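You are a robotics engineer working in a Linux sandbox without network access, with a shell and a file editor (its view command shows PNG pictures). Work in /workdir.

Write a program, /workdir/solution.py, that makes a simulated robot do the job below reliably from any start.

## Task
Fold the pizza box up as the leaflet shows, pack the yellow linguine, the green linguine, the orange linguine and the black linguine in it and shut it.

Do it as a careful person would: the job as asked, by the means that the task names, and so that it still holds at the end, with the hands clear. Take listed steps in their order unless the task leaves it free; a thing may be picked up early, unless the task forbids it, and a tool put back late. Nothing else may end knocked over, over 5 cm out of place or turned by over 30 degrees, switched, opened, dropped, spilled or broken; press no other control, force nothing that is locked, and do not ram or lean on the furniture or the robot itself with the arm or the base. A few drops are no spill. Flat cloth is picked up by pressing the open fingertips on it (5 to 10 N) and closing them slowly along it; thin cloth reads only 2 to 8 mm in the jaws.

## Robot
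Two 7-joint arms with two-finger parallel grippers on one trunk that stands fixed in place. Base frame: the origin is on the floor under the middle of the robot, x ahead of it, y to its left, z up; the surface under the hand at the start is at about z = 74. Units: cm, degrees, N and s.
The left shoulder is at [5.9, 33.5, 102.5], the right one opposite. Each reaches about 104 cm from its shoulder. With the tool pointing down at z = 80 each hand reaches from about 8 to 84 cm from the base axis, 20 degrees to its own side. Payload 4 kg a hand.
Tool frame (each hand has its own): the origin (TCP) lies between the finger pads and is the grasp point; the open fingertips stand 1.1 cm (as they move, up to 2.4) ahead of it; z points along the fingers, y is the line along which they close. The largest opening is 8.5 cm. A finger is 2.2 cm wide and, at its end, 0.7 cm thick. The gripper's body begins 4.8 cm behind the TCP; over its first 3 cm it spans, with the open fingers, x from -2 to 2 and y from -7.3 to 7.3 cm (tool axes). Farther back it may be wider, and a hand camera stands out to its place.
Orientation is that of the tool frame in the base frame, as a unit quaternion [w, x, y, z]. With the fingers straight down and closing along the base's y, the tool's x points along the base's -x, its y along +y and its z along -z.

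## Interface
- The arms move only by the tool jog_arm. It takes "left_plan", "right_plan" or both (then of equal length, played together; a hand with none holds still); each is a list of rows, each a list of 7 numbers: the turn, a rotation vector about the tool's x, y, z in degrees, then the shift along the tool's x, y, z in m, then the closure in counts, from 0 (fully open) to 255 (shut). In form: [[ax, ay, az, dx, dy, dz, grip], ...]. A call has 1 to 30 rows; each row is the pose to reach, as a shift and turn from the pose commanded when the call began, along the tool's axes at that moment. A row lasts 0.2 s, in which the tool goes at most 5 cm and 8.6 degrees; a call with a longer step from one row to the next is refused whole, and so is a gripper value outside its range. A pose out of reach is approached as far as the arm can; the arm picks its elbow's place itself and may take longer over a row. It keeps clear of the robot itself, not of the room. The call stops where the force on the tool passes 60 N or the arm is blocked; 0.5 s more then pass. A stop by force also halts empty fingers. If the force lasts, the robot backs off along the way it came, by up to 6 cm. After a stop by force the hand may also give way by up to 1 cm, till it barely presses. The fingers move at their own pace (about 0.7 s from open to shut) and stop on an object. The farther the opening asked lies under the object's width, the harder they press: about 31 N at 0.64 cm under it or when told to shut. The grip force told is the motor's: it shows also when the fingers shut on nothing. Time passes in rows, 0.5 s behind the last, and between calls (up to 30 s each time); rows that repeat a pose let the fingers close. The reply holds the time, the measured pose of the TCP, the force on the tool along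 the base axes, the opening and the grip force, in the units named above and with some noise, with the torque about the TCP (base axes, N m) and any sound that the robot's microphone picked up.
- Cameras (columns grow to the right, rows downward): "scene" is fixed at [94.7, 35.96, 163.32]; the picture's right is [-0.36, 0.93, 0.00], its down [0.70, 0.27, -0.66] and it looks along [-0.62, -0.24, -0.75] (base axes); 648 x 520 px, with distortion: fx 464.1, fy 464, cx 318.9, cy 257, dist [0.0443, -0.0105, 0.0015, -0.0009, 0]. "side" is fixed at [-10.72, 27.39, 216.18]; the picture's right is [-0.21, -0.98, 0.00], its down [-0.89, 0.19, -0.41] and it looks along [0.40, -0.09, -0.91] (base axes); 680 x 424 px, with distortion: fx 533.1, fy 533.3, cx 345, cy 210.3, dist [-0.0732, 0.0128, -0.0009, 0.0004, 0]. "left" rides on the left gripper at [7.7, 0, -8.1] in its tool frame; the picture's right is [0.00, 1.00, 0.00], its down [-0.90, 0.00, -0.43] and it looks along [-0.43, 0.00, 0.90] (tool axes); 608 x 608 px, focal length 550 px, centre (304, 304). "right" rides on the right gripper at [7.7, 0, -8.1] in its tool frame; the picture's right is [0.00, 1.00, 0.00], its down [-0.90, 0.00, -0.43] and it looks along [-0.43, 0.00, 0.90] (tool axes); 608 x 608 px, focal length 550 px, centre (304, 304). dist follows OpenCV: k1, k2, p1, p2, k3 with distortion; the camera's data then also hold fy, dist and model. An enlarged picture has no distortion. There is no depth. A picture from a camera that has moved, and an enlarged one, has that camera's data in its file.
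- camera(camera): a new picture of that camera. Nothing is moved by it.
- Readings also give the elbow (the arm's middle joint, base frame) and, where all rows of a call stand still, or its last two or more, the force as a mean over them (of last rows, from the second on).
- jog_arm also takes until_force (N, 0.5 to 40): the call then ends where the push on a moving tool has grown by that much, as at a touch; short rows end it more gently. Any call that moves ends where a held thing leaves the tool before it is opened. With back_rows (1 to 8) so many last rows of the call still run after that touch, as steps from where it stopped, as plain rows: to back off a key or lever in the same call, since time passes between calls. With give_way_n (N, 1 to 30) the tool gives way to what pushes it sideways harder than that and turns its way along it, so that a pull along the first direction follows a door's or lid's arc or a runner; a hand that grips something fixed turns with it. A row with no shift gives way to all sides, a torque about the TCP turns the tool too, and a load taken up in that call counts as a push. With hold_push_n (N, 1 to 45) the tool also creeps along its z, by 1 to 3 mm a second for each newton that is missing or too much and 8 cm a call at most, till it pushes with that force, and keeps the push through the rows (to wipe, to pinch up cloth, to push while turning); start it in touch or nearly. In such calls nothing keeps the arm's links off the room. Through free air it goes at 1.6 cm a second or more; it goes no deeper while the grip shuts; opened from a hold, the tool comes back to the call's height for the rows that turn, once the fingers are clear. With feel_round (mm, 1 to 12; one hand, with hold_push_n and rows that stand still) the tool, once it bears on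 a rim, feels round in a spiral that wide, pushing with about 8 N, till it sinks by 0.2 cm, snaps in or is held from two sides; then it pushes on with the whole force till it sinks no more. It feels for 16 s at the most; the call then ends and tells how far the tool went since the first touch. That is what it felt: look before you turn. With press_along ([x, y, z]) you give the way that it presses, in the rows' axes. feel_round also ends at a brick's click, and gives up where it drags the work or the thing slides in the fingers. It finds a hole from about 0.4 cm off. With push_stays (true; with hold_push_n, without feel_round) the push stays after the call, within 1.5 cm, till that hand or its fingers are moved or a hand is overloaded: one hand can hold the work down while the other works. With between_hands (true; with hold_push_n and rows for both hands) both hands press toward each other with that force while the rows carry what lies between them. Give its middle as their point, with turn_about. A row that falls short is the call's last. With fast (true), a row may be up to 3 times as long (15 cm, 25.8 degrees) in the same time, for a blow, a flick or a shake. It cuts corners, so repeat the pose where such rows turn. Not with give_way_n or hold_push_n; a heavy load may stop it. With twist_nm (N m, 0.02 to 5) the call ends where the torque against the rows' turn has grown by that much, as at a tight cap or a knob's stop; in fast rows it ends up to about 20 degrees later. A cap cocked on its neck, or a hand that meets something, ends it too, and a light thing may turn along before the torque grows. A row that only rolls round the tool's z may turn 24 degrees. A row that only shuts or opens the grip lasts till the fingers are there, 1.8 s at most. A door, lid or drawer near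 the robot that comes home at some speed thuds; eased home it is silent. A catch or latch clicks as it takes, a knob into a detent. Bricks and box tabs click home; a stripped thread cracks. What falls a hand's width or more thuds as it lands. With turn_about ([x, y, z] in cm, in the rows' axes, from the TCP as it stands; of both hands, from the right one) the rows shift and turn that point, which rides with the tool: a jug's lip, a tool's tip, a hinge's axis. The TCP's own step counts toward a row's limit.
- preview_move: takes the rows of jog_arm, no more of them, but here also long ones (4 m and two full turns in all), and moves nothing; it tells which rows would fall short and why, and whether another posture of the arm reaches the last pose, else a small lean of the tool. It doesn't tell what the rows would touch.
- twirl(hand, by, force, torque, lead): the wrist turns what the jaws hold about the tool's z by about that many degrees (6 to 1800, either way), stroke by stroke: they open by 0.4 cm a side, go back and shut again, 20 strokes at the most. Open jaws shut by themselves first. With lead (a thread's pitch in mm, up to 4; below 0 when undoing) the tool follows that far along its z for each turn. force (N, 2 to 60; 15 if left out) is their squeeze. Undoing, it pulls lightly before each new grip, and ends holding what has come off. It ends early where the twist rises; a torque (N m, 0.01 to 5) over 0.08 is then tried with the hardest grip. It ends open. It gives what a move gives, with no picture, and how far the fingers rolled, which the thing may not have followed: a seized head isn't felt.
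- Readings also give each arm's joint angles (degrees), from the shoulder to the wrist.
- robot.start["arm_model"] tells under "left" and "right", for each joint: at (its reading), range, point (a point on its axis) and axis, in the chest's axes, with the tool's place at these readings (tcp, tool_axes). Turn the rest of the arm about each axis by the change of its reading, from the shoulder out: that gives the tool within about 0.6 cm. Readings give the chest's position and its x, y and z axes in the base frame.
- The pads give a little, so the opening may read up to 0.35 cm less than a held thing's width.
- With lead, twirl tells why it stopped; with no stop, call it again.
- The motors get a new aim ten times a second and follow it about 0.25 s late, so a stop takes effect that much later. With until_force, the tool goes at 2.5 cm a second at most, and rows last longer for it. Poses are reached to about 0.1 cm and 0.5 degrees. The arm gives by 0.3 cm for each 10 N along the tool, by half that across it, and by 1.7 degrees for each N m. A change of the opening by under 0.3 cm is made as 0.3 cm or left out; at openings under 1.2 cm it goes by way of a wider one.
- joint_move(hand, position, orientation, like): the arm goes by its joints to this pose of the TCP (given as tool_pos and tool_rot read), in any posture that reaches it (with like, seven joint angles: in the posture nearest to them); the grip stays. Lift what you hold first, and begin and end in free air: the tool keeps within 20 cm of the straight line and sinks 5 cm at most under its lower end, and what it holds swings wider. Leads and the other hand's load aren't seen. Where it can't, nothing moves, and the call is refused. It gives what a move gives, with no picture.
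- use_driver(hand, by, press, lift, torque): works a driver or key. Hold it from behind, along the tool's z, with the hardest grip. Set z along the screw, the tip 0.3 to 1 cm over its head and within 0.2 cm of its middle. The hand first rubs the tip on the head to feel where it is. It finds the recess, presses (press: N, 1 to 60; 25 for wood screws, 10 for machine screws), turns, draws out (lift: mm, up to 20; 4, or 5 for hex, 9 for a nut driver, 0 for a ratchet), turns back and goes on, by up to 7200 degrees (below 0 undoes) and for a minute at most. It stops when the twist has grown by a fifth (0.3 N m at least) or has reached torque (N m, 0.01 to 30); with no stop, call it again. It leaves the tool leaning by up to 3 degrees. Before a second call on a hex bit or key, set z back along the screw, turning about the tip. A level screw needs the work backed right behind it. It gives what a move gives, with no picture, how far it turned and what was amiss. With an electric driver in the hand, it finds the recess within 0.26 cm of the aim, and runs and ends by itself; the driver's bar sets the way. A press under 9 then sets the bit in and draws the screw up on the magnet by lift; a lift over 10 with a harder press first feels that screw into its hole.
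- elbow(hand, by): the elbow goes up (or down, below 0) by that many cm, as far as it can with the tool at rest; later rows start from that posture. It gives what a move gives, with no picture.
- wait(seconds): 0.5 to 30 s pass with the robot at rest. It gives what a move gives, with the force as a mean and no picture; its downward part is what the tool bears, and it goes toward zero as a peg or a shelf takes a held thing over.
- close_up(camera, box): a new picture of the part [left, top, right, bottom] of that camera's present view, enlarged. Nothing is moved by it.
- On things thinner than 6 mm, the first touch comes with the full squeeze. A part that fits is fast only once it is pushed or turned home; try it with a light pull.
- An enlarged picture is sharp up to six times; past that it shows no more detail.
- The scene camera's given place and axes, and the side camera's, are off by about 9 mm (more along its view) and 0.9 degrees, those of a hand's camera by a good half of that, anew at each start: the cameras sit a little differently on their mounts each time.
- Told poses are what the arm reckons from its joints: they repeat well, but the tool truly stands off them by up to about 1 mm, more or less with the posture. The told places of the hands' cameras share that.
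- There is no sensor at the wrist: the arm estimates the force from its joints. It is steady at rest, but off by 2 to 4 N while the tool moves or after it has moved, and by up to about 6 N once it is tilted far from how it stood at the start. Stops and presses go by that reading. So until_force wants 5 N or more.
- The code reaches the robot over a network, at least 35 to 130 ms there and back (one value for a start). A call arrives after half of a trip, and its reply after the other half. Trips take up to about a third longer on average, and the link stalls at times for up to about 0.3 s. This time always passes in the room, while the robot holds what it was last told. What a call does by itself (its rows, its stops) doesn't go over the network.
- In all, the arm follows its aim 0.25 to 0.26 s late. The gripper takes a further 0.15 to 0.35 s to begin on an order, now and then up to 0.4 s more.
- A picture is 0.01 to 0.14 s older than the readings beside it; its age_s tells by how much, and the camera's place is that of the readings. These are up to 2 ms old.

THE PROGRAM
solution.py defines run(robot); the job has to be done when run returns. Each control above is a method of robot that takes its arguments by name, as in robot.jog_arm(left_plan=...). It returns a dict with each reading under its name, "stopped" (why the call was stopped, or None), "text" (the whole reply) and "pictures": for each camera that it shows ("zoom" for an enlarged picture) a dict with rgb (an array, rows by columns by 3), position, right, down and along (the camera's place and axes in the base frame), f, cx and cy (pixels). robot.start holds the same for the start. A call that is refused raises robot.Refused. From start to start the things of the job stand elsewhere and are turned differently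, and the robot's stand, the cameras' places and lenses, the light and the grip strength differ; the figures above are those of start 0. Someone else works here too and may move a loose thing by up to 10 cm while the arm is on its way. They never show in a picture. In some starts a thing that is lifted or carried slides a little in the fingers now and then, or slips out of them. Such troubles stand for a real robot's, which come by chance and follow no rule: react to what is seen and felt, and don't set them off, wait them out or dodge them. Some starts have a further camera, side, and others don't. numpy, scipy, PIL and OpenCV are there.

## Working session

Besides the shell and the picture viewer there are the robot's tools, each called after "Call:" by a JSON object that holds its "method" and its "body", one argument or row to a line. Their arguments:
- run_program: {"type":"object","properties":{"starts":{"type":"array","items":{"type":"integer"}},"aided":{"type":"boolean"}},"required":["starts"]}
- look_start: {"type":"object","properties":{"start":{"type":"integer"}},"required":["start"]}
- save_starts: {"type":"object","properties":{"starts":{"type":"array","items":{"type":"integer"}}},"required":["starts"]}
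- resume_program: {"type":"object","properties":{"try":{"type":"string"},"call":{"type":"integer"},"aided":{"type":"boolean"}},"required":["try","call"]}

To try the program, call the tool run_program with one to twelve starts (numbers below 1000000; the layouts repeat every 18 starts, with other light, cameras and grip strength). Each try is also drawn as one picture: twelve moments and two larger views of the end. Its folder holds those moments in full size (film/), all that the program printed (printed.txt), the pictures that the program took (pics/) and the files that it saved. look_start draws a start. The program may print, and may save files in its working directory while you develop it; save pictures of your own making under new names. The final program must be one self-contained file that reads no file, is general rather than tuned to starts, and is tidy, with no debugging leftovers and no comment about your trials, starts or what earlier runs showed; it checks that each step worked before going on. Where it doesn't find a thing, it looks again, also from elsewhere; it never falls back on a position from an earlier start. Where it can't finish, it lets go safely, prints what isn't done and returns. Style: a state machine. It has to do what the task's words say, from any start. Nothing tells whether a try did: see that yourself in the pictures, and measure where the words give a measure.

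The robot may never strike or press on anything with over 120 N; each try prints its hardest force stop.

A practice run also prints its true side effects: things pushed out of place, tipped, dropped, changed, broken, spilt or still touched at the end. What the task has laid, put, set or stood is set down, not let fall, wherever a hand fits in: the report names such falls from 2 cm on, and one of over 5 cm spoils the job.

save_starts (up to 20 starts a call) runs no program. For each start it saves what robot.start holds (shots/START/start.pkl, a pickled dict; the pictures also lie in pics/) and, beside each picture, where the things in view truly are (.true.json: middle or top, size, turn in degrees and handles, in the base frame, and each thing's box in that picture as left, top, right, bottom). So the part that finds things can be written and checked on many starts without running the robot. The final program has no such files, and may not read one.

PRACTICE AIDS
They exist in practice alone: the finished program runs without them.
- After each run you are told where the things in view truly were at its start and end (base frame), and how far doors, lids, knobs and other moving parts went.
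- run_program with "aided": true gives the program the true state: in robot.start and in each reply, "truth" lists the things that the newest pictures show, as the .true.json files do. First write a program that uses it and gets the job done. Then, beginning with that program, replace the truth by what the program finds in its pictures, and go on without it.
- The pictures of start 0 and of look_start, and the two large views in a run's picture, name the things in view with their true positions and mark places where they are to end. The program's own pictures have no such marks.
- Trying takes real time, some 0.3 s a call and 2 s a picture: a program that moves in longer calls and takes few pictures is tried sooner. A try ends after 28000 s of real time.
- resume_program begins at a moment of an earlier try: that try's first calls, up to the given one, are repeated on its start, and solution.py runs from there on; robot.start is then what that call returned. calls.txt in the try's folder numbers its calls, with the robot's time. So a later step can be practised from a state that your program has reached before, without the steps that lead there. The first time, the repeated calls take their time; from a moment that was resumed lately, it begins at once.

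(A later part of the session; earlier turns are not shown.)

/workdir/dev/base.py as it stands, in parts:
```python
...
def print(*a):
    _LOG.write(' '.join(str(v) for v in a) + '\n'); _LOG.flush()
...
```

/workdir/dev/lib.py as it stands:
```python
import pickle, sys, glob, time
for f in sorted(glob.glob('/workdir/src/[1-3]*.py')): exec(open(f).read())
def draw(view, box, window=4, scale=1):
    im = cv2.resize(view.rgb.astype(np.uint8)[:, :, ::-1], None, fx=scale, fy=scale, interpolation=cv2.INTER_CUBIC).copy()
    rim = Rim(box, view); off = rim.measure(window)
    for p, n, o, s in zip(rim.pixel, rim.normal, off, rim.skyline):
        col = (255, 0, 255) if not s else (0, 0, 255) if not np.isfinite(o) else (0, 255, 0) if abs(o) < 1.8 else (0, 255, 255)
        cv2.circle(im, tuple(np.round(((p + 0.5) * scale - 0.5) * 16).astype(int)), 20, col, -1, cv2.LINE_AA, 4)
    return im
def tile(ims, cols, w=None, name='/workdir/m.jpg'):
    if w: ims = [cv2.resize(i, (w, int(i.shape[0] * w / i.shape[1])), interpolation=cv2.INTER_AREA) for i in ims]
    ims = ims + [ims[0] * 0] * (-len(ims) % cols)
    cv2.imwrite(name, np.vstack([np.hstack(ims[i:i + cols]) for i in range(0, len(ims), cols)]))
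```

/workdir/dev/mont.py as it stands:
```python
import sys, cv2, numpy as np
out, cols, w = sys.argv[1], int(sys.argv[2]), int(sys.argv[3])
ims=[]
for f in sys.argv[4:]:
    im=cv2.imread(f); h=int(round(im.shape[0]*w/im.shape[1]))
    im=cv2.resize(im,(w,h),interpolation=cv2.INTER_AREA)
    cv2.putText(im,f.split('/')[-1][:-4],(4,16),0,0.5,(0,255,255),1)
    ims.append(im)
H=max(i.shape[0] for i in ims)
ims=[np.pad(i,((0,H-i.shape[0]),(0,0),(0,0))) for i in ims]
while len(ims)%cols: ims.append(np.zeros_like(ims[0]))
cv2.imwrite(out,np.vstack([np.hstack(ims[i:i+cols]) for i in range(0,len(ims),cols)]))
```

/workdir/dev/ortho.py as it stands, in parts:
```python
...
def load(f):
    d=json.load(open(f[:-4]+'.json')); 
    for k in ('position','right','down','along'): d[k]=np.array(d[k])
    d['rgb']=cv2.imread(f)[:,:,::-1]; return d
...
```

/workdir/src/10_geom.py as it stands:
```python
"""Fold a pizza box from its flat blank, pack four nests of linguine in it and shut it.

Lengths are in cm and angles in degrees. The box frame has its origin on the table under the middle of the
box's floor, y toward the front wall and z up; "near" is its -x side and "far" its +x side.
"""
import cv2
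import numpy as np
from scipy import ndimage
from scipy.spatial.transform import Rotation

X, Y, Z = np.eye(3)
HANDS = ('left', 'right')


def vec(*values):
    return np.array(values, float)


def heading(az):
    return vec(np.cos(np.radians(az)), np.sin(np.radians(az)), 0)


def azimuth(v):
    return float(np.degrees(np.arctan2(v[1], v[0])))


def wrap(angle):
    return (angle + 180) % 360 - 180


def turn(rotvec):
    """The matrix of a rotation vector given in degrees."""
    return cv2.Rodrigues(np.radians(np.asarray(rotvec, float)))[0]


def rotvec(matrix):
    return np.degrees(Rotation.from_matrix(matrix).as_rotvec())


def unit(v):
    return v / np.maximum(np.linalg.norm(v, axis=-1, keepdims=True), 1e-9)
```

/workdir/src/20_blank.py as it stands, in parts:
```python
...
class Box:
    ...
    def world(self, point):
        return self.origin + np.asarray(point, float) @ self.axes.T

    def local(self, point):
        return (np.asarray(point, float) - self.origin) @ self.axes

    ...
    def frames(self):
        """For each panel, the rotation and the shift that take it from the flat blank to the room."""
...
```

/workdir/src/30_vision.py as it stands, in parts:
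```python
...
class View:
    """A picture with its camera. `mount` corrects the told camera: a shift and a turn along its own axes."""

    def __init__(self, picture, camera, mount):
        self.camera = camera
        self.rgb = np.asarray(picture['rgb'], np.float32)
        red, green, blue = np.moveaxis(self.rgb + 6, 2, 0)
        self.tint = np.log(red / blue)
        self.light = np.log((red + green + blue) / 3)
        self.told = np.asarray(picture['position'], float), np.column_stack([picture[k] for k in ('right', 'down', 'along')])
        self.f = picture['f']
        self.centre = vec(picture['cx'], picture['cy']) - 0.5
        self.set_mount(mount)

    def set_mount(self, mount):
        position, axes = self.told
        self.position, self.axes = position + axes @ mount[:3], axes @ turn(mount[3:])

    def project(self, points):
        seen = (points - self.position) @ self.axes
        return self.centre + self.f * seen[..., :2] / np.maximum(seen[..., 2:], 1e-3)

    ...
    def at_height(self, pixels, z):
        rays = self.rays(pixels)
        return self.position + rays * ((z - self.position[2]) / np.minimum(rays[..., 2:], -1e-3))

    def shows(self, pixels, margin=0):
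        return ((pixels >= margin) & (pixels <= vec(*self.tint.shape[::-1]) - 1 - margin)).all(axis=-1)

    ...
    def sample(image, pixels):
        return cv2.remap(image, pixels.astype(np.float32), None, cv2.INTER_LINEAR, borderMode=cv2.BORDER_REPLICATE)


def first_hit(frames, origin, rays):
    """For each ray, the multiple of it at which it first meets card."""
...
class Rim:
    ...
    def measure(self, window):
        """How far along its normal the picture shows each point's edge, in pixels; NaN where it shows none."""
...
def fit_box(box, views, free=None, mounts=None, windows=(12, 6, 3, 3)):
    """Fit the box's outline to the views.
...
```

```bash
cd /workdir; cat > dev/t_cal4.py <<'EOF'
exec(open('dev/lib.py').read())
np.set_printoptions(suppress=True, linewidth=200)
for s in (26,18,20,23):
    d = pickle.load(open(f'runs/043_start{s}/views.pkl', 'rb'))
    print(s, {k:v for k,v in d['pics'][0].items() if k not in('rgb','right','down','along','position')}, d['pics'][1]['f'])
    mounts = {h: np.zeros(6) for h in HANDS}
    views = [View(p, p['hand'], mounts[p['hand']]) for p in d['pics']]
    b0 = Box(d['c'][0], d['c'][1], d['psi'], 74)
    b, sup = fit_box(b0, views, mounts=mounts, windows=(48,30,24, 16, 10, 6, 3, 3))
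    for v,p in zip(views,d['pics']):
        bb,su=fit_box(b,[v],windows=(20,12,6,3,3)); r=Rim(bb,v).measure(3)
        T=b.local(v.at_height(vec(304,304),74.3))
        print(' ',p['hand'][0],np.round(v.position,1),'az %4.0f'%azimuth(-v.axes[:,1]),np.round(bb.world(T)-b.world(T),2)[:2],'%.2f'%(bb.yaw-b.yaw),np.sum(list(su.values()),0),'mad %.2f'%np.nanmedian(abs(r)))
EOF
python3 dev/t_cal4.py; cat runs/043_start26/calls.txt | head -30 | tr '\n' ';'
```

```text
26 {'f': 550.0, 'cx': 304.0, 'cy': 304.0, 'age_s': 0.029, 'hand': 'right', 'tag': 'survey', 'w': 8.53} 550.0
  r [ 27.5 -36.2 123.1] az -180 [-0.13  0.02] -0.07 [201 174] mad 0.18
  l [ 27.8   6.5 123.1] az  180 [-0.05  0.02] 0.01 [246 239] mad 0.16
  r [ 43.6 -30.2 123.1] az -180 [ 0.01 -0.02] -0.01 [223 222] mad 0.13
  l [ 41.8  10.5 123.1] az  180 [0.01 0.04] 0.00 [207 198] mad 0.21
  r [ 44.4 -21.2 109. ] az -180 [ 0.01 -0.05] -0.02 [206 201] mad 0.55
  r [ 53.7  -4.9 102.9] az   90 [ 0.25 -0.27] -0.32 [221 175] mad 0.71
  r [ 63.  -22.3  97. ] az   -0 [ 0.15 -0.41] -0.16 [107  82] mad 0.14
  r [ 47.9 -11.4  91. ] az   90 [ 0.03 -0.03] -0.17 [104  78] mad 0.16
  l [ 36.4   1.9 109. ] az  180 [ 0.01 -0.02] 0.01 [224 213] mad 0.15
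  l [ 45.6  -6.2 103.1] az  -90 [-0.    0.02] 0.01 [128 128] mad 0.17
  l [52.9  3.4 97.1] az   -0 [0.   0.01] -0.10 [94 94] mad 0.10
  l [36.4  1.9 91. ] az -135 [-0.02 -0.01] 0.07 [94 85] mad 0.20
18 {'f': 550.0, 'cx': 304.0, 'cy': 304.0, 'age_s': 0.035, 'hand': 'right', 'tag': 'survey', 'w': 8.52} 550.0
  r [ 27.4 -35.7 123.6] az -180 [-0.05 -0.02] 0.01 [207 205] mad 0.17
  l [ 28.8   8.5 123.1] az -180 [-0.01  0.03] -0.04 [200 192] mad 0.19
  r [ 35.5 -32.6 123.5] az -180 [ 0.03 -0.02] 0.04 [217 216] mad 0.21
  l [ 36.8  11.  123.1] az -180 [ 0.05 -0.01] 0.01 [149 148] mad 0.12
  r [ 20.7 -26.6 109.5] az -180 [0.02 0.01] 0.04 [228 213] mad 0.25
  r [ 31.3 -10.4 103.4] az   90 [ 0.16 -0.1 ] 0.08 [130 110] mad 0.20
  r [ 39.3 -28.5  97.4] az    0 [ 0.07 -0.27] -0.00 [85 81] mad 0.20
  r [ 25.5 -16.2  91.4] az   90 [ 0.02 -0.04] 0.17 [92 53] mad 0.50
  l [ 20.    4.6 109.8] az -177 [-0.02  0.01] -0.03 [193 174] mad 0.08
  l [ 21.3   2.1 108.5] az -158 [ 0.01 -0.  ] -0.01 [165 164] mad 0.07
  l [ 21.3   2.4 108.4] az -157 [0.01 0.01] -0.04 [165 164] mad 0.09
  l [ 34.6  10.9 102.7] az   67 [-0.01  0.01] -0.06 [149 142] mad 0.13
20 {'f': 550.0, 'cx': 304.0, 'cy': 304.0, 'age_s': 0.129, 'hand': 'right', 'tag': 'survey', 'w': 8.52} 550.0
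  r [ 27.3 -36.3 123.5] az  179 [-0.07  0.01] -0.14 [354 294] mad 0.17
  l [ 27.2   6.2 124. ] az  179 [-0.04 -0.01] -0.03 [115  85] mad 0.09
  r [ 43.3 -30.3 123.5] az  179 [0.28 0.25] -0.08 [260 259] mad 0.22
  l [ 41.1  10.2 123.9] az  180 [0.03 0.06] -0.16 [78 78] mad 0.21
  r [ 25.7 -42.9 109.4] az  179 [-0.13  0.04] -0.46 [261 174] mad 0.24
  r [ 39.7 -24.9 103.5] az   89 [ 0.03 -0.1 ] -0.04 [211 164] mad 0.43
  r [ 44.8 -40.2  97.4] az   -1 [-0.07 -0.12] 0.06 [94 49] mad 0.17
  r [ 34.5 -26.4  91.5] az   89 [0.01 0.12] 0.07 [90 42] mad 0.32
  l [ 36.7 -21.2 109.8] az  180 [-0.  0.] 0.07 [173 173] mad 0.08
  l [ 50.4 -28.6 103.9] az  -91 [0.02 0.03] 0.06 [143 143] mad 0.13
  l [ 58.3 -16.1  97.8] az   -0 [0.04 0.03] -0.07 [113  95] mad 0.12
  l [ 43.1 -17.4  91.9] az -136 [-0.01  0.02] 0.18 [74 68] mad 0.13
23 {'f': 550.0, 'cx': 304.0, 'cy': 304.0, 'age_s': 0.12, 'hand': 'right', 'tag': 'survey', 'w': 8.53} 550.0
  r [ 28.  -35.8 123.3] az  180 [-0.13  0.02] -0.01 [253 215] mad 0.16
  l [ 27.8   6.3 123.8] az -180 [-0.01  0.06] -0.08 [88 83] mad 0.07
  r [ 44.  -29.9 123.4] az  180 [ 0.02 -0.  ] 0.00 [355 331] mad 0.31
  l [ 41.9  10.3 123.8] az -180 [0.08 0.05] -0.12 [115  93] mad 0.08
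  r [ 42.6 -38.3 109.4] az  180 [ 0.03 -0.01] -0.06 [251 227] mad 0.27
  r [ 56.2 -21.3 103.3] az   90 [0.03 0.05] 0.11 [208 207] mad 0.28
  r [ 60.4 -36.9  97.4] az   -0 [-0.04 -0.07] 0.05 [93 93] mad 0.20
  r [ 50.6 -23.4  91.4] az   89 [0.   0.02] 0.03 [100  77] mad 0.18
  l [ 49.5  -9.5 110.9] az -178 [-0.   -0.03] -0.00 [165 165] mad 0.18
  l [ 62.  -15.6 104.8] az  -87 [ 0.01 -0.05] -0.10 [107 107] mad 0.09
  l [69.  -4.1 98.9] az    2 [0.01 0.03] -0.21 [87 81] mad 0.08
  l [54.7 -5.2 92.8] az -132 [-0.01  0.02] -0.07 [45 45] mad 0.18
1 0.1 s camera;2 3.4 s jog_arm;3 3.4 s camera;4 3.5 s camera;5 5.0 s jog_arm;6 5.0 s camera;7 5.1 s camera;8 7.1 s jog_arm;9 8.5 s jog_arm;10 8.6 s camera;11 11.3 s jog_arm;12 11.4 s camera;13 14.1 s jog_arm;14 14.2 s camera;15 16.9 s jog_arm;16 17.0 s camera;17 19.6 s jog_arm;18 22.0 s jog_arm;19 22.1 s camera;20 24.9 s jog_arm;21 24.9 s camera;22 27.6 s jog_arm;23 27.7 s camera;24 31.5 s jog_arm;25 31.5 s camera;
```

```bash
cd /workdir; cat > dev/t_cal5.py <<'EOF'
exec(open('dev/lib.py').read())
from scipy.optimize import least_squares
np.set_printoptions(suppress=True, linewidth=200)
for s in range(18,27):
    d = pickle.load(open(f'runs/043_start{s}/views.pkl', 'rb'))
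    mounts = {h: np.zeros(6) for h in HANDS}
    views = [View(p, p['hand'], mounts[p['hand']]) for p in d['pics']]
    b0 = Box(d['c'][0], d['c'][1], d['psi'], 74)
    b, sup = fit_box(b0, views, mounts=mounts, windows=(48,30,24, 16, 10, 6, 3, 3))
    C=[]
    for v in views:
        bb,su=fit_box(b,[v],windows=(20,12,6,3,3)); r=Rim(bb,v); o=r.measure(4); ok=np.abs(np.nan_to_num(o,nan=9))<2.5
        C.append((v,r.local[ok],r.pixel[ok]+r.normal[ok]*o[ok,None],r.normal[ok]))
    for h in HANDS:
        def res(x,split=False):
            bx=Box(*x[:3],74); out=[]
            for v,l,p,n in C:
                if v.camera==h:
                    v.set_mount(x[3:9]); out.append(((v.project(bx.world(l))-p)*n).sum(1))
            return out if split else np.concatenate(out+[x[3:9]*2])
        r=least_squares(res,np.r_[b.x,b.y,b.yaw,mounts[h]],loss='soft_l1')
        print(s,h[0],np.round(r.x[:3]-[b0.x,b0.y,b0.yaw],2),np.round(r.x[3:],2),np.round(mounts[h],2),np.round([np.sqrt(np.mean(e**2)) for e in res(r.x,True)],1))
EOF
python3 dev/t_cal5.py
```

```text
18 l [-0.13 -0.03  0.04] [-0.51  0.    0.02  0.07  0.29 -0.35] [-0.54  0.04  0.02  0.14  0.41 -0.7 ] [0.3 0.4 0.3 0.3 0.3 0.4]
18 r [ 0.11 -0.23 -0.03] [ 0.6  -0.47  0.23  0.84 -0.28 -0.04] [ 0.49 -0.67  0.36  0.58  0.16 -0.44] [0.6 0.5 0.5 0.5 0.7 0.7]
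19 l [-0.16  0.04 -0.05] [-0.   -0.36  0.05 -0.03 -0.32 -0.23] [ 0.14 -0.82  0.19 -0.77 -0.65 -0.16] [0.8 0.9 0.7 0.9 0.4 0.7]
19 r [-0.03 -0.18  0.18] [-0.2  -0.23 -1.03  0.39  0.17  0.38] [-0.24 -0.27 -1.    0.36  0.25  0.46] [1.  0.5 0.7 0.5 0.7 0.8]
20 l [ 0.06  0.06 -0.14] [ 0.15 -0.88 -0.14 -0.64 -0.06  0.3 ] [ 0.16 -0.91 -0.12 -0.67 -0.11  0.4 ] [0.3 0.4 0.3 0.2 0.3 0.5]
20 r [ 0.01 -0.13 -0.79] [-0.4  -0.44  0.26  0.27  0.69  1.31] [-0.44 -0.67  0.34 -0.11  0.95  0.96] [1.1 2.  0.7 0.5 0.7 1. ]
21 l [-0.11  0.05 -0.24] [ 0.31 -0.92 -0.6   0.09  0.27  0.12] [ 0.5  -0.79 -0.63  0.49 -0.1  -0.36] [0.6 0.5 0.4 0.3 0.2 0.4]
21 r [-0.01 -0.22 -0.1 ] [-0.45  0.56  0.89  0.43 -0.56  0.26] [-0.54  0.57  0.91  0.45 -0.34 -0.05] [0.4 0.4 0.4 1.4 1.1 0.8]
22 l [ 0.03 -0.03  0.1 ] [ 0.62  0.02  0.92  0.24  0.14 -0.55] [ 0.61  0.02  0.95  0.24  0.15 -0.55] [0.5 0.9 0.6 0.5 0.4 0.5]
22 r [ 0.07 -0.05  0.08] [-0.44  0.12 -0.87 -0.23 -0.45  0.25] [-0.48  0.13 -0.86 -0.2  -0.4   0.2 ] [0.4 0.6 0.4 0.6 0.9 0.8]
23 l [-0.03  0.02 -0.13] [ 0.33 -0.14  0.16 -0.15  0.4  -0.01] [ 0.35 -0.17  0.19 -0.19  0.37 -0.11] [0.5 0.3 0.5 0.5 0.4 0.6]
23 r [0.05 0.02 0.01] [ 0.14 -0.2   0.72 -0.66  0.22  0.21] [ 0.12 -0.17  0.71 -0.61  0.26  0.19] [0.9 0.6 0.5 0.7 1.1 0.7]
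24 l [-0.   -0.04 -0.11] [-0.13  0.77  0.3   0.3   0.13  0.05] [-0.25  0.72  0.26  0.26  0.26  0.18] [0.4 0.6 0.3 0.3 0.3 0.3]
24 r [-0.14 -0.01  0.02] [-0.22  0.    0.17 -0.01 -0.29  0.1 ] [-0.18  0.    0.16 -0.   -0.36  0.3 ] [0.5 0.5 0.6 0.5 0.5 0.7]
25 l [ 0.07  0.02 -0.08] [-0.05  0.13 -0.51 -0.   -0.38  0.07] [-0.06  0.12 -0.5  -0.02 -0.34  0.1 ] [0.4 0.8 0.4 0.2 0.2 0.4]
25 r [ 0.08  0.   -0.21] [ 0.16 -0.04  1.2  -0.24 -0.34  0.3 ] [ 0.13 -0.06  1.2  -0.27 -0.29  0.24] [0.5 0.6 0.5 0.4 0.5 0.7]
26 l [0.05 0.13 0.07] [ 0.5  -0.34  0.89  0.02  0.19  0.17] [ 0.51 -0.38  0.93 -0.04  0.16  0.21] [0.4 0.4 0.4 0.3 0.2 0.6]
26 r [ 0.17 -0.21 -0.28] [-0.07 -0.51  0.67 -0.19  0.28  0.12] [-0.25 -0.73  0.83 -0.44  0.86  0.02] [1.  0.4 0.6 0.6 0.5 1.2]
```

```bash
cd /workdir
ls runs/034*/z*.png runs/041*/z*.png runs/042*/z*.png; python3 dev/mont.py m.jpg 3 640 runs/034*/z03*.png runs/041*/z01*.png $(ls runs/042*/z*.png | tail -1); grep -h "held thing" -r runs/0*/printed.txt runs/*/calls.txt | head -3
```

```text
runs/034_start15/z01_scene.png
runs/034_start15/z02_scene.png
runs/034_start15/z03_scene.png
runs/041_start15/z01_scene.png
runs/042_start15/z01_scene.png
runs/042_start15/z02_scene.png
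runs/042_start15/z03_scene.png
runs/042_start15/z04_scene.png
runs/042_start15/z05_scene.png
```

View /workdir/m.jpg

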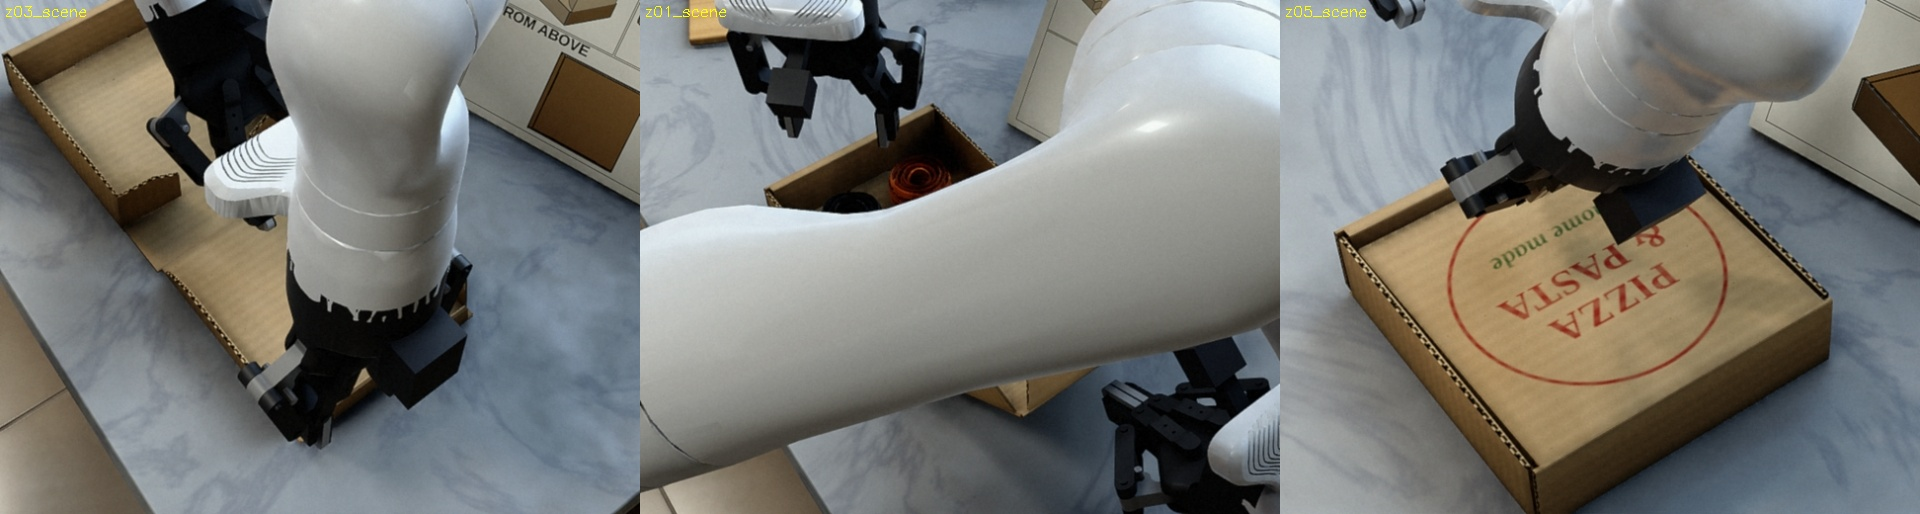

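```bash
cd /workdir; cat > src/40_arms.py <<'EOF'


# ---------------------------------------------------------------------------------------------- the arms
# A pose is seven numbers: the TCP, the heading of the hand's camera (not wrapped, as the wrist cannot spin round),
# the lean of the wrist off the vertical (toward x and toward y), and the jaws' opening.

DOWN = np.diag([-1.0, 1.0, -1.0])
CAMERA_PLACE = vec(7.7, 0, -8.1)
CAMERA_PITCH = 25.5
WRIST = 31.0
WRIST_RANGE = (25.5, 71.5)
OPEN = 8.5


class Trouble(Exception):
    """A step cannot go on as planned."""


def leaning(lean):
    return turn(vec(-lean[1], lean[0], 0))


def tool_axes(pose):
    return leaning(pose[4:6]) @ turn(Z * (pose[3] - 180)) @ DOWN


def finger_length(width):
    """How far the fingertips stand ahead of the TCP at this opening."""
    return 2.45 - 8.12 * (1 - np.sqrt(1 - ((width / 2 - 0.62) / 6.657) ** 2))


def moved(pose, shift):
    return pose + np.pad(np.asarray(shift, float), (0, 4))


def opened(pose, width):
    return np.append(pose[:6], width)


class Arms:
    def __init__(self, robot):
        self.robot = robot
        self.readings = dict(robot.start)
        self.clicks = 0
        self.aim, self.shoulder = {}, {}
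        for hand in HANDS:
            model = robot.start['arm_model'][hand]
            self.shoulder[hand] = self.read('chest position') + np.array(model['point'][1]) @ self.read('chest axes')
            forearm = azimuth(self.read(hand + '_tool_pos') - self.read(hand + '_elbow'))
            self.aim[hand] = vec(0, 0, 0, forearm + model['axis'][6][2] * model['at'][6], 0, 0, min(self.width(hand), OPEN))
            self.settle(hand)

    def call(self, control, **arguments):
        reply = getattr(self.robot, control)(**arguments)
        self.readings.update(reply)
        self.clicks += sum(line.count('click') for line in reply['text'].splitlines() if line.startswith('heard'))
        return reply

    def read(self, name):
        return np.array(self.readings[name], float)

    def width(self, hand):
        return float(self.readings[hand + '_grip_width'])

    def force(self, hand):
        return self.read(hand + '_contact_force')

    def pose(self, hand):
        """The measured pose, with the opening that was asked."""
        axes = Rotation.from_quat(np.roll(self.read(hand + '_tool_rot'), -1)).as_matrix()
        lean = -unit(axes[:2, 2]) * np.degrees(np.arccos(np.clip(-axes[2, 2], -1, 1)))
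        az = self.aim[hand][3] + wrap(azimuth(leaning(lean).T @ axes[:, 0]) - self.aim[hand][3])
        return vec(*self.read(hand + '_tool_pos'), az, *lean, self.aim[hand][6])

    def settle(self, hand):
        """Count later moves from where the hand is."""
        self.aim[hand] = self.pose(hand)

    def wait(self, seconds):
        self.call('wait', seconds=seconds)

    def rows(self, hand, poses):
        origin, axes = self.aim[hand][:3], tool_axes(self.aim[hand])
        return [[*rotvec(axes.T @ tool_axes(pose)).tolist(), *((pose[:3] - origin) @ axes / 100).tolist(),
                 int(np.clip(round(255 * (1 - pose[6] / OPEN)), 0, 255))] for pose in poses]

    def path(self, hand, poses, stride=4.0, swing=8.0):
        """The rows that lead through the poses, none longer than stride or turning more than swing."""
        steps = []
        for a, b in zip([self.aim[hand], *poses], poses):
            count = max(np.linalg.norm(b[:3] - a[:3]) / stride, np.linalg.norm(b[3:6] - a[3:6]) / swing, 1)
            steps += [opened(a + (b - a) * t, b[6]) for t in np.linspace(0, 1, int(np.ceil(count - 1e-6)) + 1)[1:]]
        return steps

    def play(self, plans, **options):
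        """Play rows for one hand or both. Returns whether a touch ended them."""
        length = max(map(len, plans.values()))
        plans = {hand: rows + rows[-1:] * (length - len(rows)) for hand, rows in plans.items()}
        done = 0
        while done < length:
            count = min(30, length - done)
            while any(abs(rows[done + count - 1][3] - self.aim[hand][3]) > 165 for hand, rows in plans.items()) and count > 1:
                count -= 1
            parts = {hand: rows[done:done + count] for hand, rows in plans.items()}
            reply = self.call('jog_arm', **{hand + '_plan': self.rows(hand, rows) for hand, rows in parts.items()}, **options)
            stop = reply['stopped'] or ''
            for hand, rows in parts.items():
                self.aim[hand] = rows[-1]
                if stop or 'out of reach' in reply['text']:
                    self.settle(hand)
            if 'changed by as much' in stop:
                return True
            if 'held thing left' in stop:
                done += max(int(re.search(r'row (\d+)', stop).group(1)) - 1, 1)
                plans = {hand: self.path(hand, rows[done:] or rows[-1:], 4.9, 8.5) for hand, rows in plans.items()}
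                return self.play(plans, **options)
            if stop or 'out of reach' in reply['text']:
                raise Trouble(stop or 'a pose was out of reach')
            done += count
        return False

    def stroke(self, hand, poses, stride=1.0, swing=4.0, **options):
        """Lead a hand through poses at which it may touch things."""
        return self.play({hand: self.path(hand, poses, stride, swing)}, **options)

    def travel(self, **goals):
        """Lead one hand or both through poses in free air."""
        self.play({hand: self.path(hand, poses) for hand, poses in goals.items()})
        for hand in goals:
            self.settle(hand)

    def jaws(self, hand, width, rows=4):
        self.play({hand: [opened(self.aim[hand], width)] * rows})

    def touch(self, hand, pose, force=5):
        """Feel toward the pose. Returns whether something was met on the way."""
        return self.stroke(hand, [pose], 0.1, until_force=force)

    def lean_on(self, hand, force):
        """Press straight down, and keep pressing while the other hand works."""
        pose = self.aim[hand]
        self.play({hand: [pose] * 8}, hold_push_n=force, push_stays=True, press_along=(-Z @ tool_axes(pose)).tolist())

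    def lift(self, hand, by):
        """Take a hand off what it bears on."""
        self.settle(hand)
        start = self.aim[hand]
        self.stroke(hand, [moved(start, Z * 2)], 0.6)
        self.settle(hand)
        self.travel(**{hand: [moved(start, Z * by)]})

    def shortfall(self, hand, poses):
        """By how much the wrist would have to leave the shell round the shoulder that it can reach."""
        spans = [np.linalg.norm(pose[:3] - tool_axes(pose)[:, 2] * WRIST - self.shoulder[hand]) for pose in poses]
        return max(WRIST_RANGE[0] - min(spans), max(spans) - WRIST_RANGE[1], 0)

    def reaches(self, hand, poses):
        steps = self.path(hand, poses)
        steps = [steps[k] for k in np.unique(np.linspace(0, len(steps) - 1, 30).round().astype(int))]
        return 'every row is in reach' in self.call('preview_move', **{hand + '_plan': self.rows(hand, steps)})['text']

    def choose(self, hand, make, variants):
        """The first variant for which the hand can go through all of the poses make(variant)."""
        ranked = sorted(variants, key=lambda variant: self.shortfall(hand, make(variant)))
        for variant in ranked:
            if self.reaches(hand, make(variant)):
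                return variant
        raise Trouble(f'the {hand} hand does not reach its work')
EOF
sed -i 's/^import cv2$/import re\n\nimport cv2/' src/10_geom.py
cat >> src/30_vision.py <<'EOF'


class Chart:
    """A grid on the table top, onto which views are laid."""

    CELL = 0.5

    def __init__(self, x_range, y_range, z):
        self.corner, self.z = vec(x_range[0], y_range[0]), z
        self.x, self.y = np.meshgrid(np.arange(*x_range, self.CELL), np.arange(*y_range, self.CELL), indexing='ij')

    def lay(self, view, image, height=0.0):
        """The image as seen from above, and which cells the view shows."""
        pixels = view.project(np.stack([self.x, self.y, np.full_like(self.x, self.z + height)], axis=-1))
        blur = max(0.4 * self.CELL * view.f / (view.position[2] - self.z - height), 0.5)
        shown = view.shows(pixels, 2) & (view.sample(view.free.astype(np.float32), pixels) > 0.99)
        return view.sample(cv2.GaussianBlur(image, (0, 0), blur), pixels), shown

    def stamp(self, polygons, radius):
        """A square patch round the origin with the polygons filled in."""
        half = int(radius / self.CELL)
        patch = np.zeros((2 * half + 1,) * 2, np.uint8)
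        for polygon in polygons:
            corners = (np.asarray(polygon)[:, 1::-1] / self.CELL + half) * 16
            cv2.fillPoly(patch, [corners.round().astype(np.int32)], 1, shift=4)
        return patch.astype(np.float32)

    @staticmethod
    def correlate(image, patch):
        return cv2.filter2D(image.astype(np.float32), -1, patch.astype(np.float32), borderType=cv2.BORDER_CONSTANT)


def silhouette(box, eye):
    """The panels' shadows on the table, as cast from the eye, about the box's origin."""
    shadows = []
    for panel, R, t in zip(PANELS.values(), *box.frames()):
        corners = np.column_stack([panel.outline, np.full(len(panel.outline), CARD / 2)]) @ R.T + t
        shadows.append(eye + (corners - eye) * (eye[2] - box.z) / np.maximum(eye[2] - corners[:, 2:], 5) - box.origin)
    return shadows


def search_box(box, views, chart, yaws):
    """The place and yaw at which the box's outline best meets the steps of tint in the views."""
    slopes = []
    for view in views:
        tint, shown = chart.lay(view, view.tint, CARD)
        slope = np.array(np.gradient(tint)) * ndimage.binary_erosion(shown)
        slope *= np.minimum(1, 0.15 / np.maximum(np.hypot(*slope), 1e-6))
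        slopes.append(ndimage.gaussian_filter(slope, (0, 1, 1)))
    if max(box.folds.values()) < 5:
        views, slopes = views[:1], [np.sum(slopes, axis=0)]
    best = (-np.inf, box)
    for yaw in yaws:
        turned, score = Box(box.x, box.y, yaw, box.z, box.folds), 0
        for view, slope in zip(views, slopes):
            outline = np.gradient(ndimage.gaussian_filter(chart.stamp(silhouette(turned, view.position), 40), 1))
            score = score + chart.correlate(slope[0], outline[0]) + chart.correlate(slope[1], outline[1])
        cell = np.unravel_index(np.argmax(score), score.shape)
        if score[cell] > best[0]:
            best = score[cell], Box(chart.x[cell], chart.y[cell], yaw, box.z, box.folds)
    return best[1]


def clutter(box, views, chart):
    """For each cell, 0 where the table is bare or under the box, 1 where it is not, and between where it is unseen."""
    bare, seen = np.zeros((2, *chart.x.shape))
    cells = np.stack([chart.x, chart.y, np.full_like(chart.x, box.z)], axis=-1)
    for view in views:
        (tint, shown), (light, _) = (chart.lay(view, image) for image in (view.tint, view.light))
        covered = np.isfinite(first_hit(box.frames(), view.position, cells.reshape(-1, 3) - view.position)).reshape(shown.shape)
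        near = ndimage.distance_transform_edt(~covered) * chart.CELL
        beside = shown & (near > 1.5) & (near < 4)
        if not covered.any() or beside.sum() < 50:
            continue
        smooth = cv2.GaussianBlur(view.light, (0, 0), 1.0)
        sharp, _ = chart.lay(view, cv2.dilate(np.hypot(*np.gradient(smooth)), np.ones((5, 5), np.uint8)))
        plain = (np.abs(tint - np.percentile(tint[beside], 35)) < 0.17) & (sharp < 0.07) & (light > np.median(light[beside]) - 1.0)
        bare += shown & (plain | (near < 1.5))
        seen += shown
    return np.where(seen > 0, bare < 0.5 * seen, 0.2)


def plan_work_place(box, blocked, chart):
    """The place for the box that leaves room for the hands and lies well within their reach."""
    def patch(x0, x1, y0, y1, yaw):
        return chart.stamp([np.array([(x0, y0, 0), (x1, y0, 0), (x1, y1, 0), (x0, y1, 0)]) @ turn(Z * yaw).T], 42)

    def outside(value, low, high):
        return np.maximum(np.maximum(low - value, value - high), 0)

    best = (np.inf, box)
    for yaw in (0, -4, 4, -8, 8):
        room = sum(weight * np.maximum(patch(-13 - more, 16 + more, -33 - more, 14 + more, yaw),
                                       patch(-8 - more, 8 + more, 0, 20.5 + more, yaw))
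                   for more, weight in ((0, 1.0), (1.5, 0.2), (3.5, 0.03)))
        cost = chart.correlate(blocked, room) * chart.CELL ** 2 + 0.08 * abs(yaw)
        cost += 0.06 * outside(chart.x, 43, 46) ** 2 + 0.02 * outside(chart.y, -20, -14) ** 2
        cost += 0.02 * np.hypot(chart.x - box.x, chart.y - box.y)
        cost[(outside(chart.x, 35, 52) > 0) | (outside(chart.y, -32, 0) > 0)] = np.inf
        cell = np.unravel_index(np.argmin(cost), cost.shape)
        if cost[cell] < best[0]:
            best = cost[cell], Box(chart.x[cell], chart.y[cell], yaw, box.z, box.folds)
    return best[1]
EOF
python3 - <<'EOF'
s=open('/workdir/src/30_vision.py').read()
s=s.replace('''    def __init__(self, picture, camera, mount):
        self.camera = camera
''','''    def __init__(self, picture, camera, mount, width=None):
        self.camera = camera
''').replace('''        self.set_mount(mount)

    def set_mount''','''        self.set_mount(mount)
        self.free = np.ones(self.tint.shape, bool)
        if width is not None:
            rows, columns = np.indices(self.tint.shape)
            aside = np.abs(columns - self.centre[0])
            below = rows - 400 - 3 * width
            self.free = (below < 0) | (aside < 25 * width - 30 - 0.1 * below) | (aside > 27 * width + 50 + 1.1 * below)

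    def set_mount''')
open('/workdir/src/30_vision.py','w').write(s)
EOF
cat > dev/t_plan.py <<'EOF'
exec(open('dev/lib.py').read())
ims=[]
for s in range(18,27):
    d = pickle.load(open(f'runs/043_start{s}/views.pkl', 'rb'))
    views = [View(p, p['hand'], np.zeros(6), p['w']) for p in d['pics'] if p['tag']=='survey']
    chart = Chart((10, 90), (-80, 50), 74); t=time.time()
    b = search_box(Box(45,-15,0,74), views, chart, np.arange(-180,180,3)); t1=time.time()-t
    b1, sup = fit_box(b, views, windows=(24,16,10,6))
    bl = clutter(b1, views, chart); g = plan_work_place(b1, bl, chart)
    print(s, np.round([b.x-d['c'][0], b.y-d['c'][1], b.yaw-d['psi']],1), np.round([b1.x-d['c'][0], b1.y-d['c'][1], b1.yaw-d['psi']],1), np.sum(list(sup.values()),0), (g.x,g.y,g.yaw), '%.1f %.1f'%(t1,time.time()-t))
    acc=0;n=0
    for v in views:
        im,sh=chart.lay(v,v.rgb); acc=acc+im*sh[...,None]; n=n+sh
    im=(acc/np.maximum(n,1)[...,None])[...,::-1].astype(np.uint8); im[bl>0.5]=im[bl>0.5]*0.6+(0,0,100)
    im=cv2.resize(im,None,fx=2,fy=2)
    for poly in silhouette(g,vec(0,0,1e4)): cv2.polylines(im,[(((poly+g.origin)[:,:2]-chart.corner)[:,::-1]*4).astype(np.int32)],True,(0,255,0))
    ims.append(im[::-1,::-1].copy())
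tile(ims,3)
EOF
python3 dev/t_plan.py
```

```text
18 [ 0.4 -0.5  2. ] [ 0.6 -0.8  1.8] [776 198] (40.0, -14.5, 0.0) 0.7 1.1
19 [ 0.5 -0.2 -1. ] [0.3 0.3 0.7] [890 416] (49.5, -20.0, 0.0) 0.7 1.1
20 [ 0.3 -0.4  0.7] [ 0.7 -0.1  0.7] [810 451] (46.5, -25.0, 0.0) 0.7 1.1
21 [-0.4  0.5 -0. ] [-0.1  0.4 -0.2] [840 302] (50.0, -17.0, 0.0) 0.7 1.1
22 [-0.5 -0.4 -0.7] [-0.   1.   0.4] [678 240] (41.0, -24.0, 0.0) 0.7 1.1
23 [-0.4 -0.6 -1.2] [-0.4 -0.5  0.1] [815 451] (50.5, -23.5, 0.0) 0.7 1.1
24 [-0.4  0.1  1.6] [-0.3  0.5  0.3] [829 548] (45.5, -13.5, 0.0) 0.7 1.1
25 [-0.4  0.1  1.1] [-0.   0.5 -0. ] [784 377] (41.5, -15.0, 0.0) 0.8 1.1
26 [ 0.5 -0.4  1. ] [ 0.4 -0.5  0.2] [887 540] (46.0, -13.5, 0.0) 0.7 1.1
```

View /workdir/m.jpg

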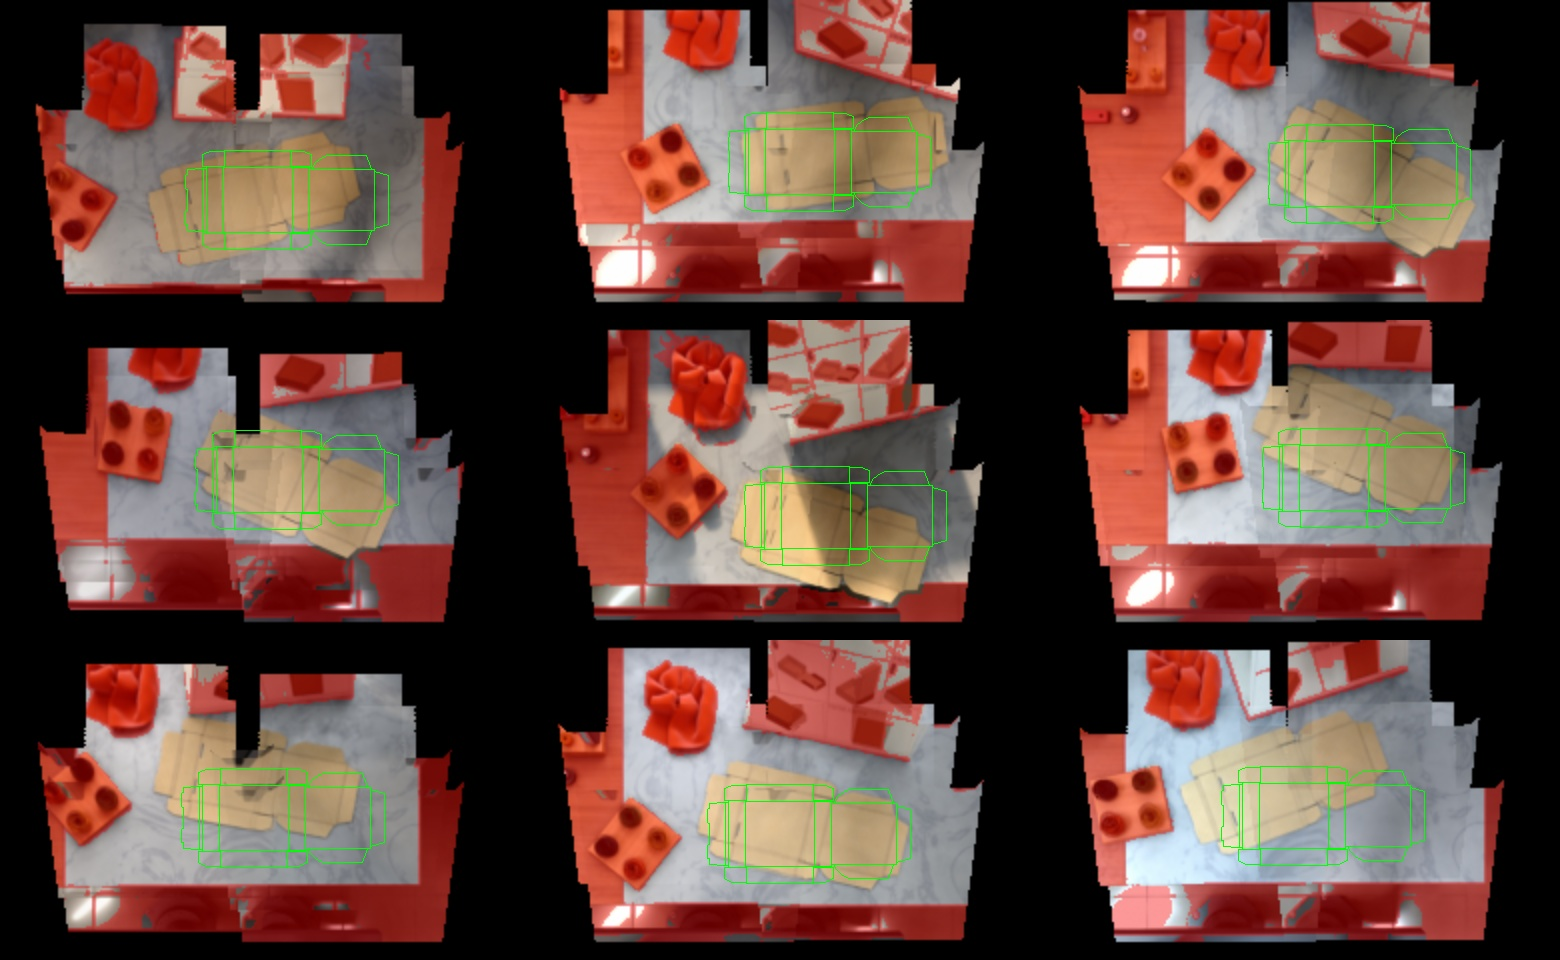

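```bash
cd /workdir; cut -c1-210 runs/042*/log.txt; tail -3 runs/042*/printed.txt
```

```text
s t=560 BW=40 FW=89 IW=99 LLW=84 LS=88 LF=81 RBE=86 RLW=84 RS=88 WT=80 box=[-0.0,0.0,0.1],2,0 |l [-3.46,3.43,12.19] F[0,0,1] |r [-0.03,-24.34,7.77] F[1,0,0]
STOP stopped in row 14 (left hand): the force on the tool changed by as muc
touch t=566 BW=40 FW=89 IW=99 LLW=84 LS=88 LF=81 RBE=86 RLW=84 RS=88 WT=80 box=[-0.0,0.0,0.1],2,0 |l [0.05,7.7,5.46] F[0,4,3] |r [-0.03,-24.35,7.78] F[0,0,1]
held t=569 BW=40 FW=90 IW=99 LLW=84 LS=89 LF=81 RBE=86 RLW=84 RS=89 WT=80 box=[-0.0,0.0,0.1],2,0 |l [0.05,7.65,5.43] F[-1,6,12] |r [-0.05,-24.34,7.79] F[0,0,1]
(90, 50) t=574 BW=85 FW=90 IW=99 LLW=84 LS=89 L=6 LF=81 RBE=89 RLW=84 RS=89 WT=80 box=[-0.0,0.1,0.1],2,0 |r [-0.04,-9.44,17.41] F[1,-1,0]
(120, 42) t=577 BW=91 FW=90 IW=99 LLW=84 LS=89 L=29 LF=81 RBE=90 RLW=84 RS=89 WT=80 box=[-0.0,0.1,0.1],2,0 |r [-0.04,-2.53,15.91] F[0,-1,1]
(130, 40) t=578 BW=91 FW=90 IW=99 LLW=84 LS=89 L=39 LF=81 RBE=90 RLW=84 RS=89 WT=80 box=[-0.0,0.1,0.1],2,0 |r [-0.05,-0.54,14.62] F[2,-1,2]
(136, 40) t=579 BW=91 FW=90 IW=99 LLW=84 LS=89 L=45 LF=81 RBE=90 RLW=84 RS=89 WT=80 box=[-0.0,0.1,0.1],2,0 |r [-0.06,0.59,13.64] F[1,1,1]
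(142, 38) t=580 BW=91 FW=90 IW=99 LLW=86 LS=89 L=51 LF=81 RBE=90 RLW=86 RS=89 WT=80 box=[-0.0,0.1,0.1],2,0 |r [-0.04,1.56,12.53] F[-1,-1,1]
left off t=583 BW=91 FW=89 IW=99 LLW=86 LS=89 L=51 LF=81 RBE=90 RLW=86 RS=89 WT=80 box=[0.0,-0.0,0.1],2,0 |l [-0.03,11.34,6.25] F[1,3,3] |r [-0.08,1.48,12.55] F[0,0,1]
150 t=584 BW=91 FW=89 IW=99 LLW=86 LS=89 L=59 LF=81 RBE=90 RLW=86 RS=89 WT=80 box=[-0.0,0.0,0.1],2,0 |r [0.01,2.28,11.13] F[0,0,3]
158 t=586 BW=91 FW=89 IW=99 LLW=86 LS=89 L=67 LF=81 RBE=90 RLW=86 RS=89 WT=80 box=[-0.0,0.1,0.1],2,0 |r [-0.04,3.07,9.67] F[0,0,2]
163 t=587 BW=91 FW=89 IW=99 LLW=87 LS=89 L=72 LF=81 RBE=90 RLW=87 RS=89 WT=80 box=[-0.0,-0.0,0.1],2,0 |r [-0.04,3.65,8.69] F[1,0,3]
166 t=588 BW=91 FW=89 IW=99 LLW=87 LS=88 L=76 LF=81 RBE=90 RLW=87 RS=89 WT=80 box=[-0.0,-0.0,0.1],2,0 |r [-0.07,3.81,8.06] F[1,0,2]
y9.2 t=590 BW=91 FW=89 IW=99 LLW=87 LS=88 L=75 LF=81 RFE=90 RLW=87 RS=88 WT=80 box=[-0.0,-0.0,0.1],2,0 |l [-0.06,9.19,5.97] F[1,4,2] |r [-0.07,3.84,8.09] F[1,1,2]
y8.7 t=592 BW=91 FW=89 IW=99 LLW=87 LS=88 L=75 LF=81 RFE=90 RLW=87 RS=88 WT=80 box=[-0.0,-0.0,0.1],2,0 |l [-0.03,8.65,5.97] F[0,5,2] |r [-0.07,3.84,8.09] F[1,1,2]
y8.2 t=593 BW=90 FW=89 IW=99 LLW=87 LS=88 L=76 LF=89 RFE=90 RLW=87 RS=88 WT=80 box=[-0.0,-0.0,0.1],2,0 |l [0.02,8.21,5.96] F[0,6,3] |r [-0.05,3.8,8.11] F[0,0,2]
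y7.8 t=594 BW=89 FW=89 IW=99 LLW=87 LS=88 L=76 LF=100 RFE=90 RLW=87 RS=88 WT=80 box=[-0.0,-0.1,0.1],2,0 |l [-0.02,7.81,5.94] F[1,7,3] |r [0.01,3.85,8.13] F[0,-1,3]
168 t=595 BW=89 FW=89 IW=99 LLW=87 LS=88 L=78 LF=100 RFE=90 RLW=87 RS=88 WT=80 box=[-0.0,-0.1,0.1],2,0 |l [-0.03,7.85,5.92] F[1,8,3] |r [-0.0,3.93,7.81] F[0,-1,4]
170 t=596 BW=89 FW=89 IW=99 LLW=87 LS=88 L=80 LF=100 RFE=90 RLW=87 RS=88 WT=80 box=[-0.0,-0.1,0.1],2,0 |l [-0.01,7.91,5.86] F[1,8,3] |r [0.02,4.01,7.44] F[-1,-2,5]
172 t=597 BW=88 FW=89 IW=99 LLW=87 LS=88 L=84 LF=92 RFE=90 RLW=87 RS=88 WT=80 box=[0.1,-0.1,0.1],2,0 |l [-0.04,7.74,5.99] F[1,5,3] |r [0.03,4.19,6.9] F[0,0,1]
left off t=600 BW=88 FW=89 IW=99 LLW=87 LS=88 L=84 LF=92 RFE=90 RLW=87 RS=88 WT=80 box=[0.0,0.0,0.1],2,0 |l [-0.07,14.13,10.0] F[-1,2,1] |r [-0.03,4.29,6.89] F[-1,0,1]
175 t=601 BW=88 FW=89 IW=99 LLW=87 LS=88 L=87 LF=91 RFE=90 RLW=87 RS=88 WT=80 box=[0.0,0.0,0.1],2,0 |l [-0.11,14.1,9.96] F[-1,2,2] |r [-0.01,4.29,6.27] F[1,2,2]
178 t=602 BW=88 FW=89 IW=99 LLW=87 LS=89 L=90 LF=90 RFE=90 RLW=87 RS=89 WT=80 box=[0.0,0.0,0.1],2,0 |l [-0.1,14.1,9.96] F[0,2,2] |r [-0.03,4.32,5.66] F[1,1,3]
181 t=604 BW=89 FW=89 IW=99 LLW=87 LS=89 L=92 LF=88 RFE=90 RLW=87 RS=89 WT=80 box=[0.0,0.0,0.1],2,0 |l [-0.1,14.1,9.97] F[-1,2,2] |r [-0.04,4.38,5.06] F[1,1,3]
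183 t=605 BW=89 FW=89 IW=99 LLW=88 LS=89 L=93 LF=87 RFE=90 RLW=88 RS=89 WT=80 box=[0.0,0.0,0.1],2,0 |l [-0.11,14.1,9.97] F[0,2,2] |r [-0.05,4.4,4.69] F[1,1,6]
180 t=613 BW=89 FW=89 IW=99 LLW=88 LS=89 L=93 LF=87 RFE=90 RLW=88 RS=89 WT=80 box=[0.0,0.0,0.1],2,0 |l [-0.11,14.1,9.96] F[0,2,2] |r [-0.05,4.39,5.15] F[-1,2,2]
176 t=614 BW=89 FW=89 IW=99 LLW=88 LS=89 L=93 LF=87 RFE=90 RLW=88 RS=89 WT=80 box=[0.0,0.0,0.1],2,0 |l [-0.11,14.09,9.96] F[0,2,2] |r [-0.08,4.32,6.03] F[0,0,-1]
172 t=616 BW=89 FW=89 IW=99 LLW=88 LS=89 L=93 LF=87 RFE=90 RLW=88 RS=89 WT=80 box=[0.0,0.0,0.1],2,0 |l [-0.11,14.1,9.96] F[0,2,1] |r [-0.08,4.18,6.87] F[1,1,1]
end t=621 BW=89 FW=89 IW=99 LLW=88 LS=89 L=93 LF=87 RFE=90 RLW=88 RS=89 WT=80 box=[0.0,0.0,0.1],2,0 |l [-0.1,14.1,9.96] F[0,2,1] |r [-0.08,4.18,6.85] F[1,1,1]
```

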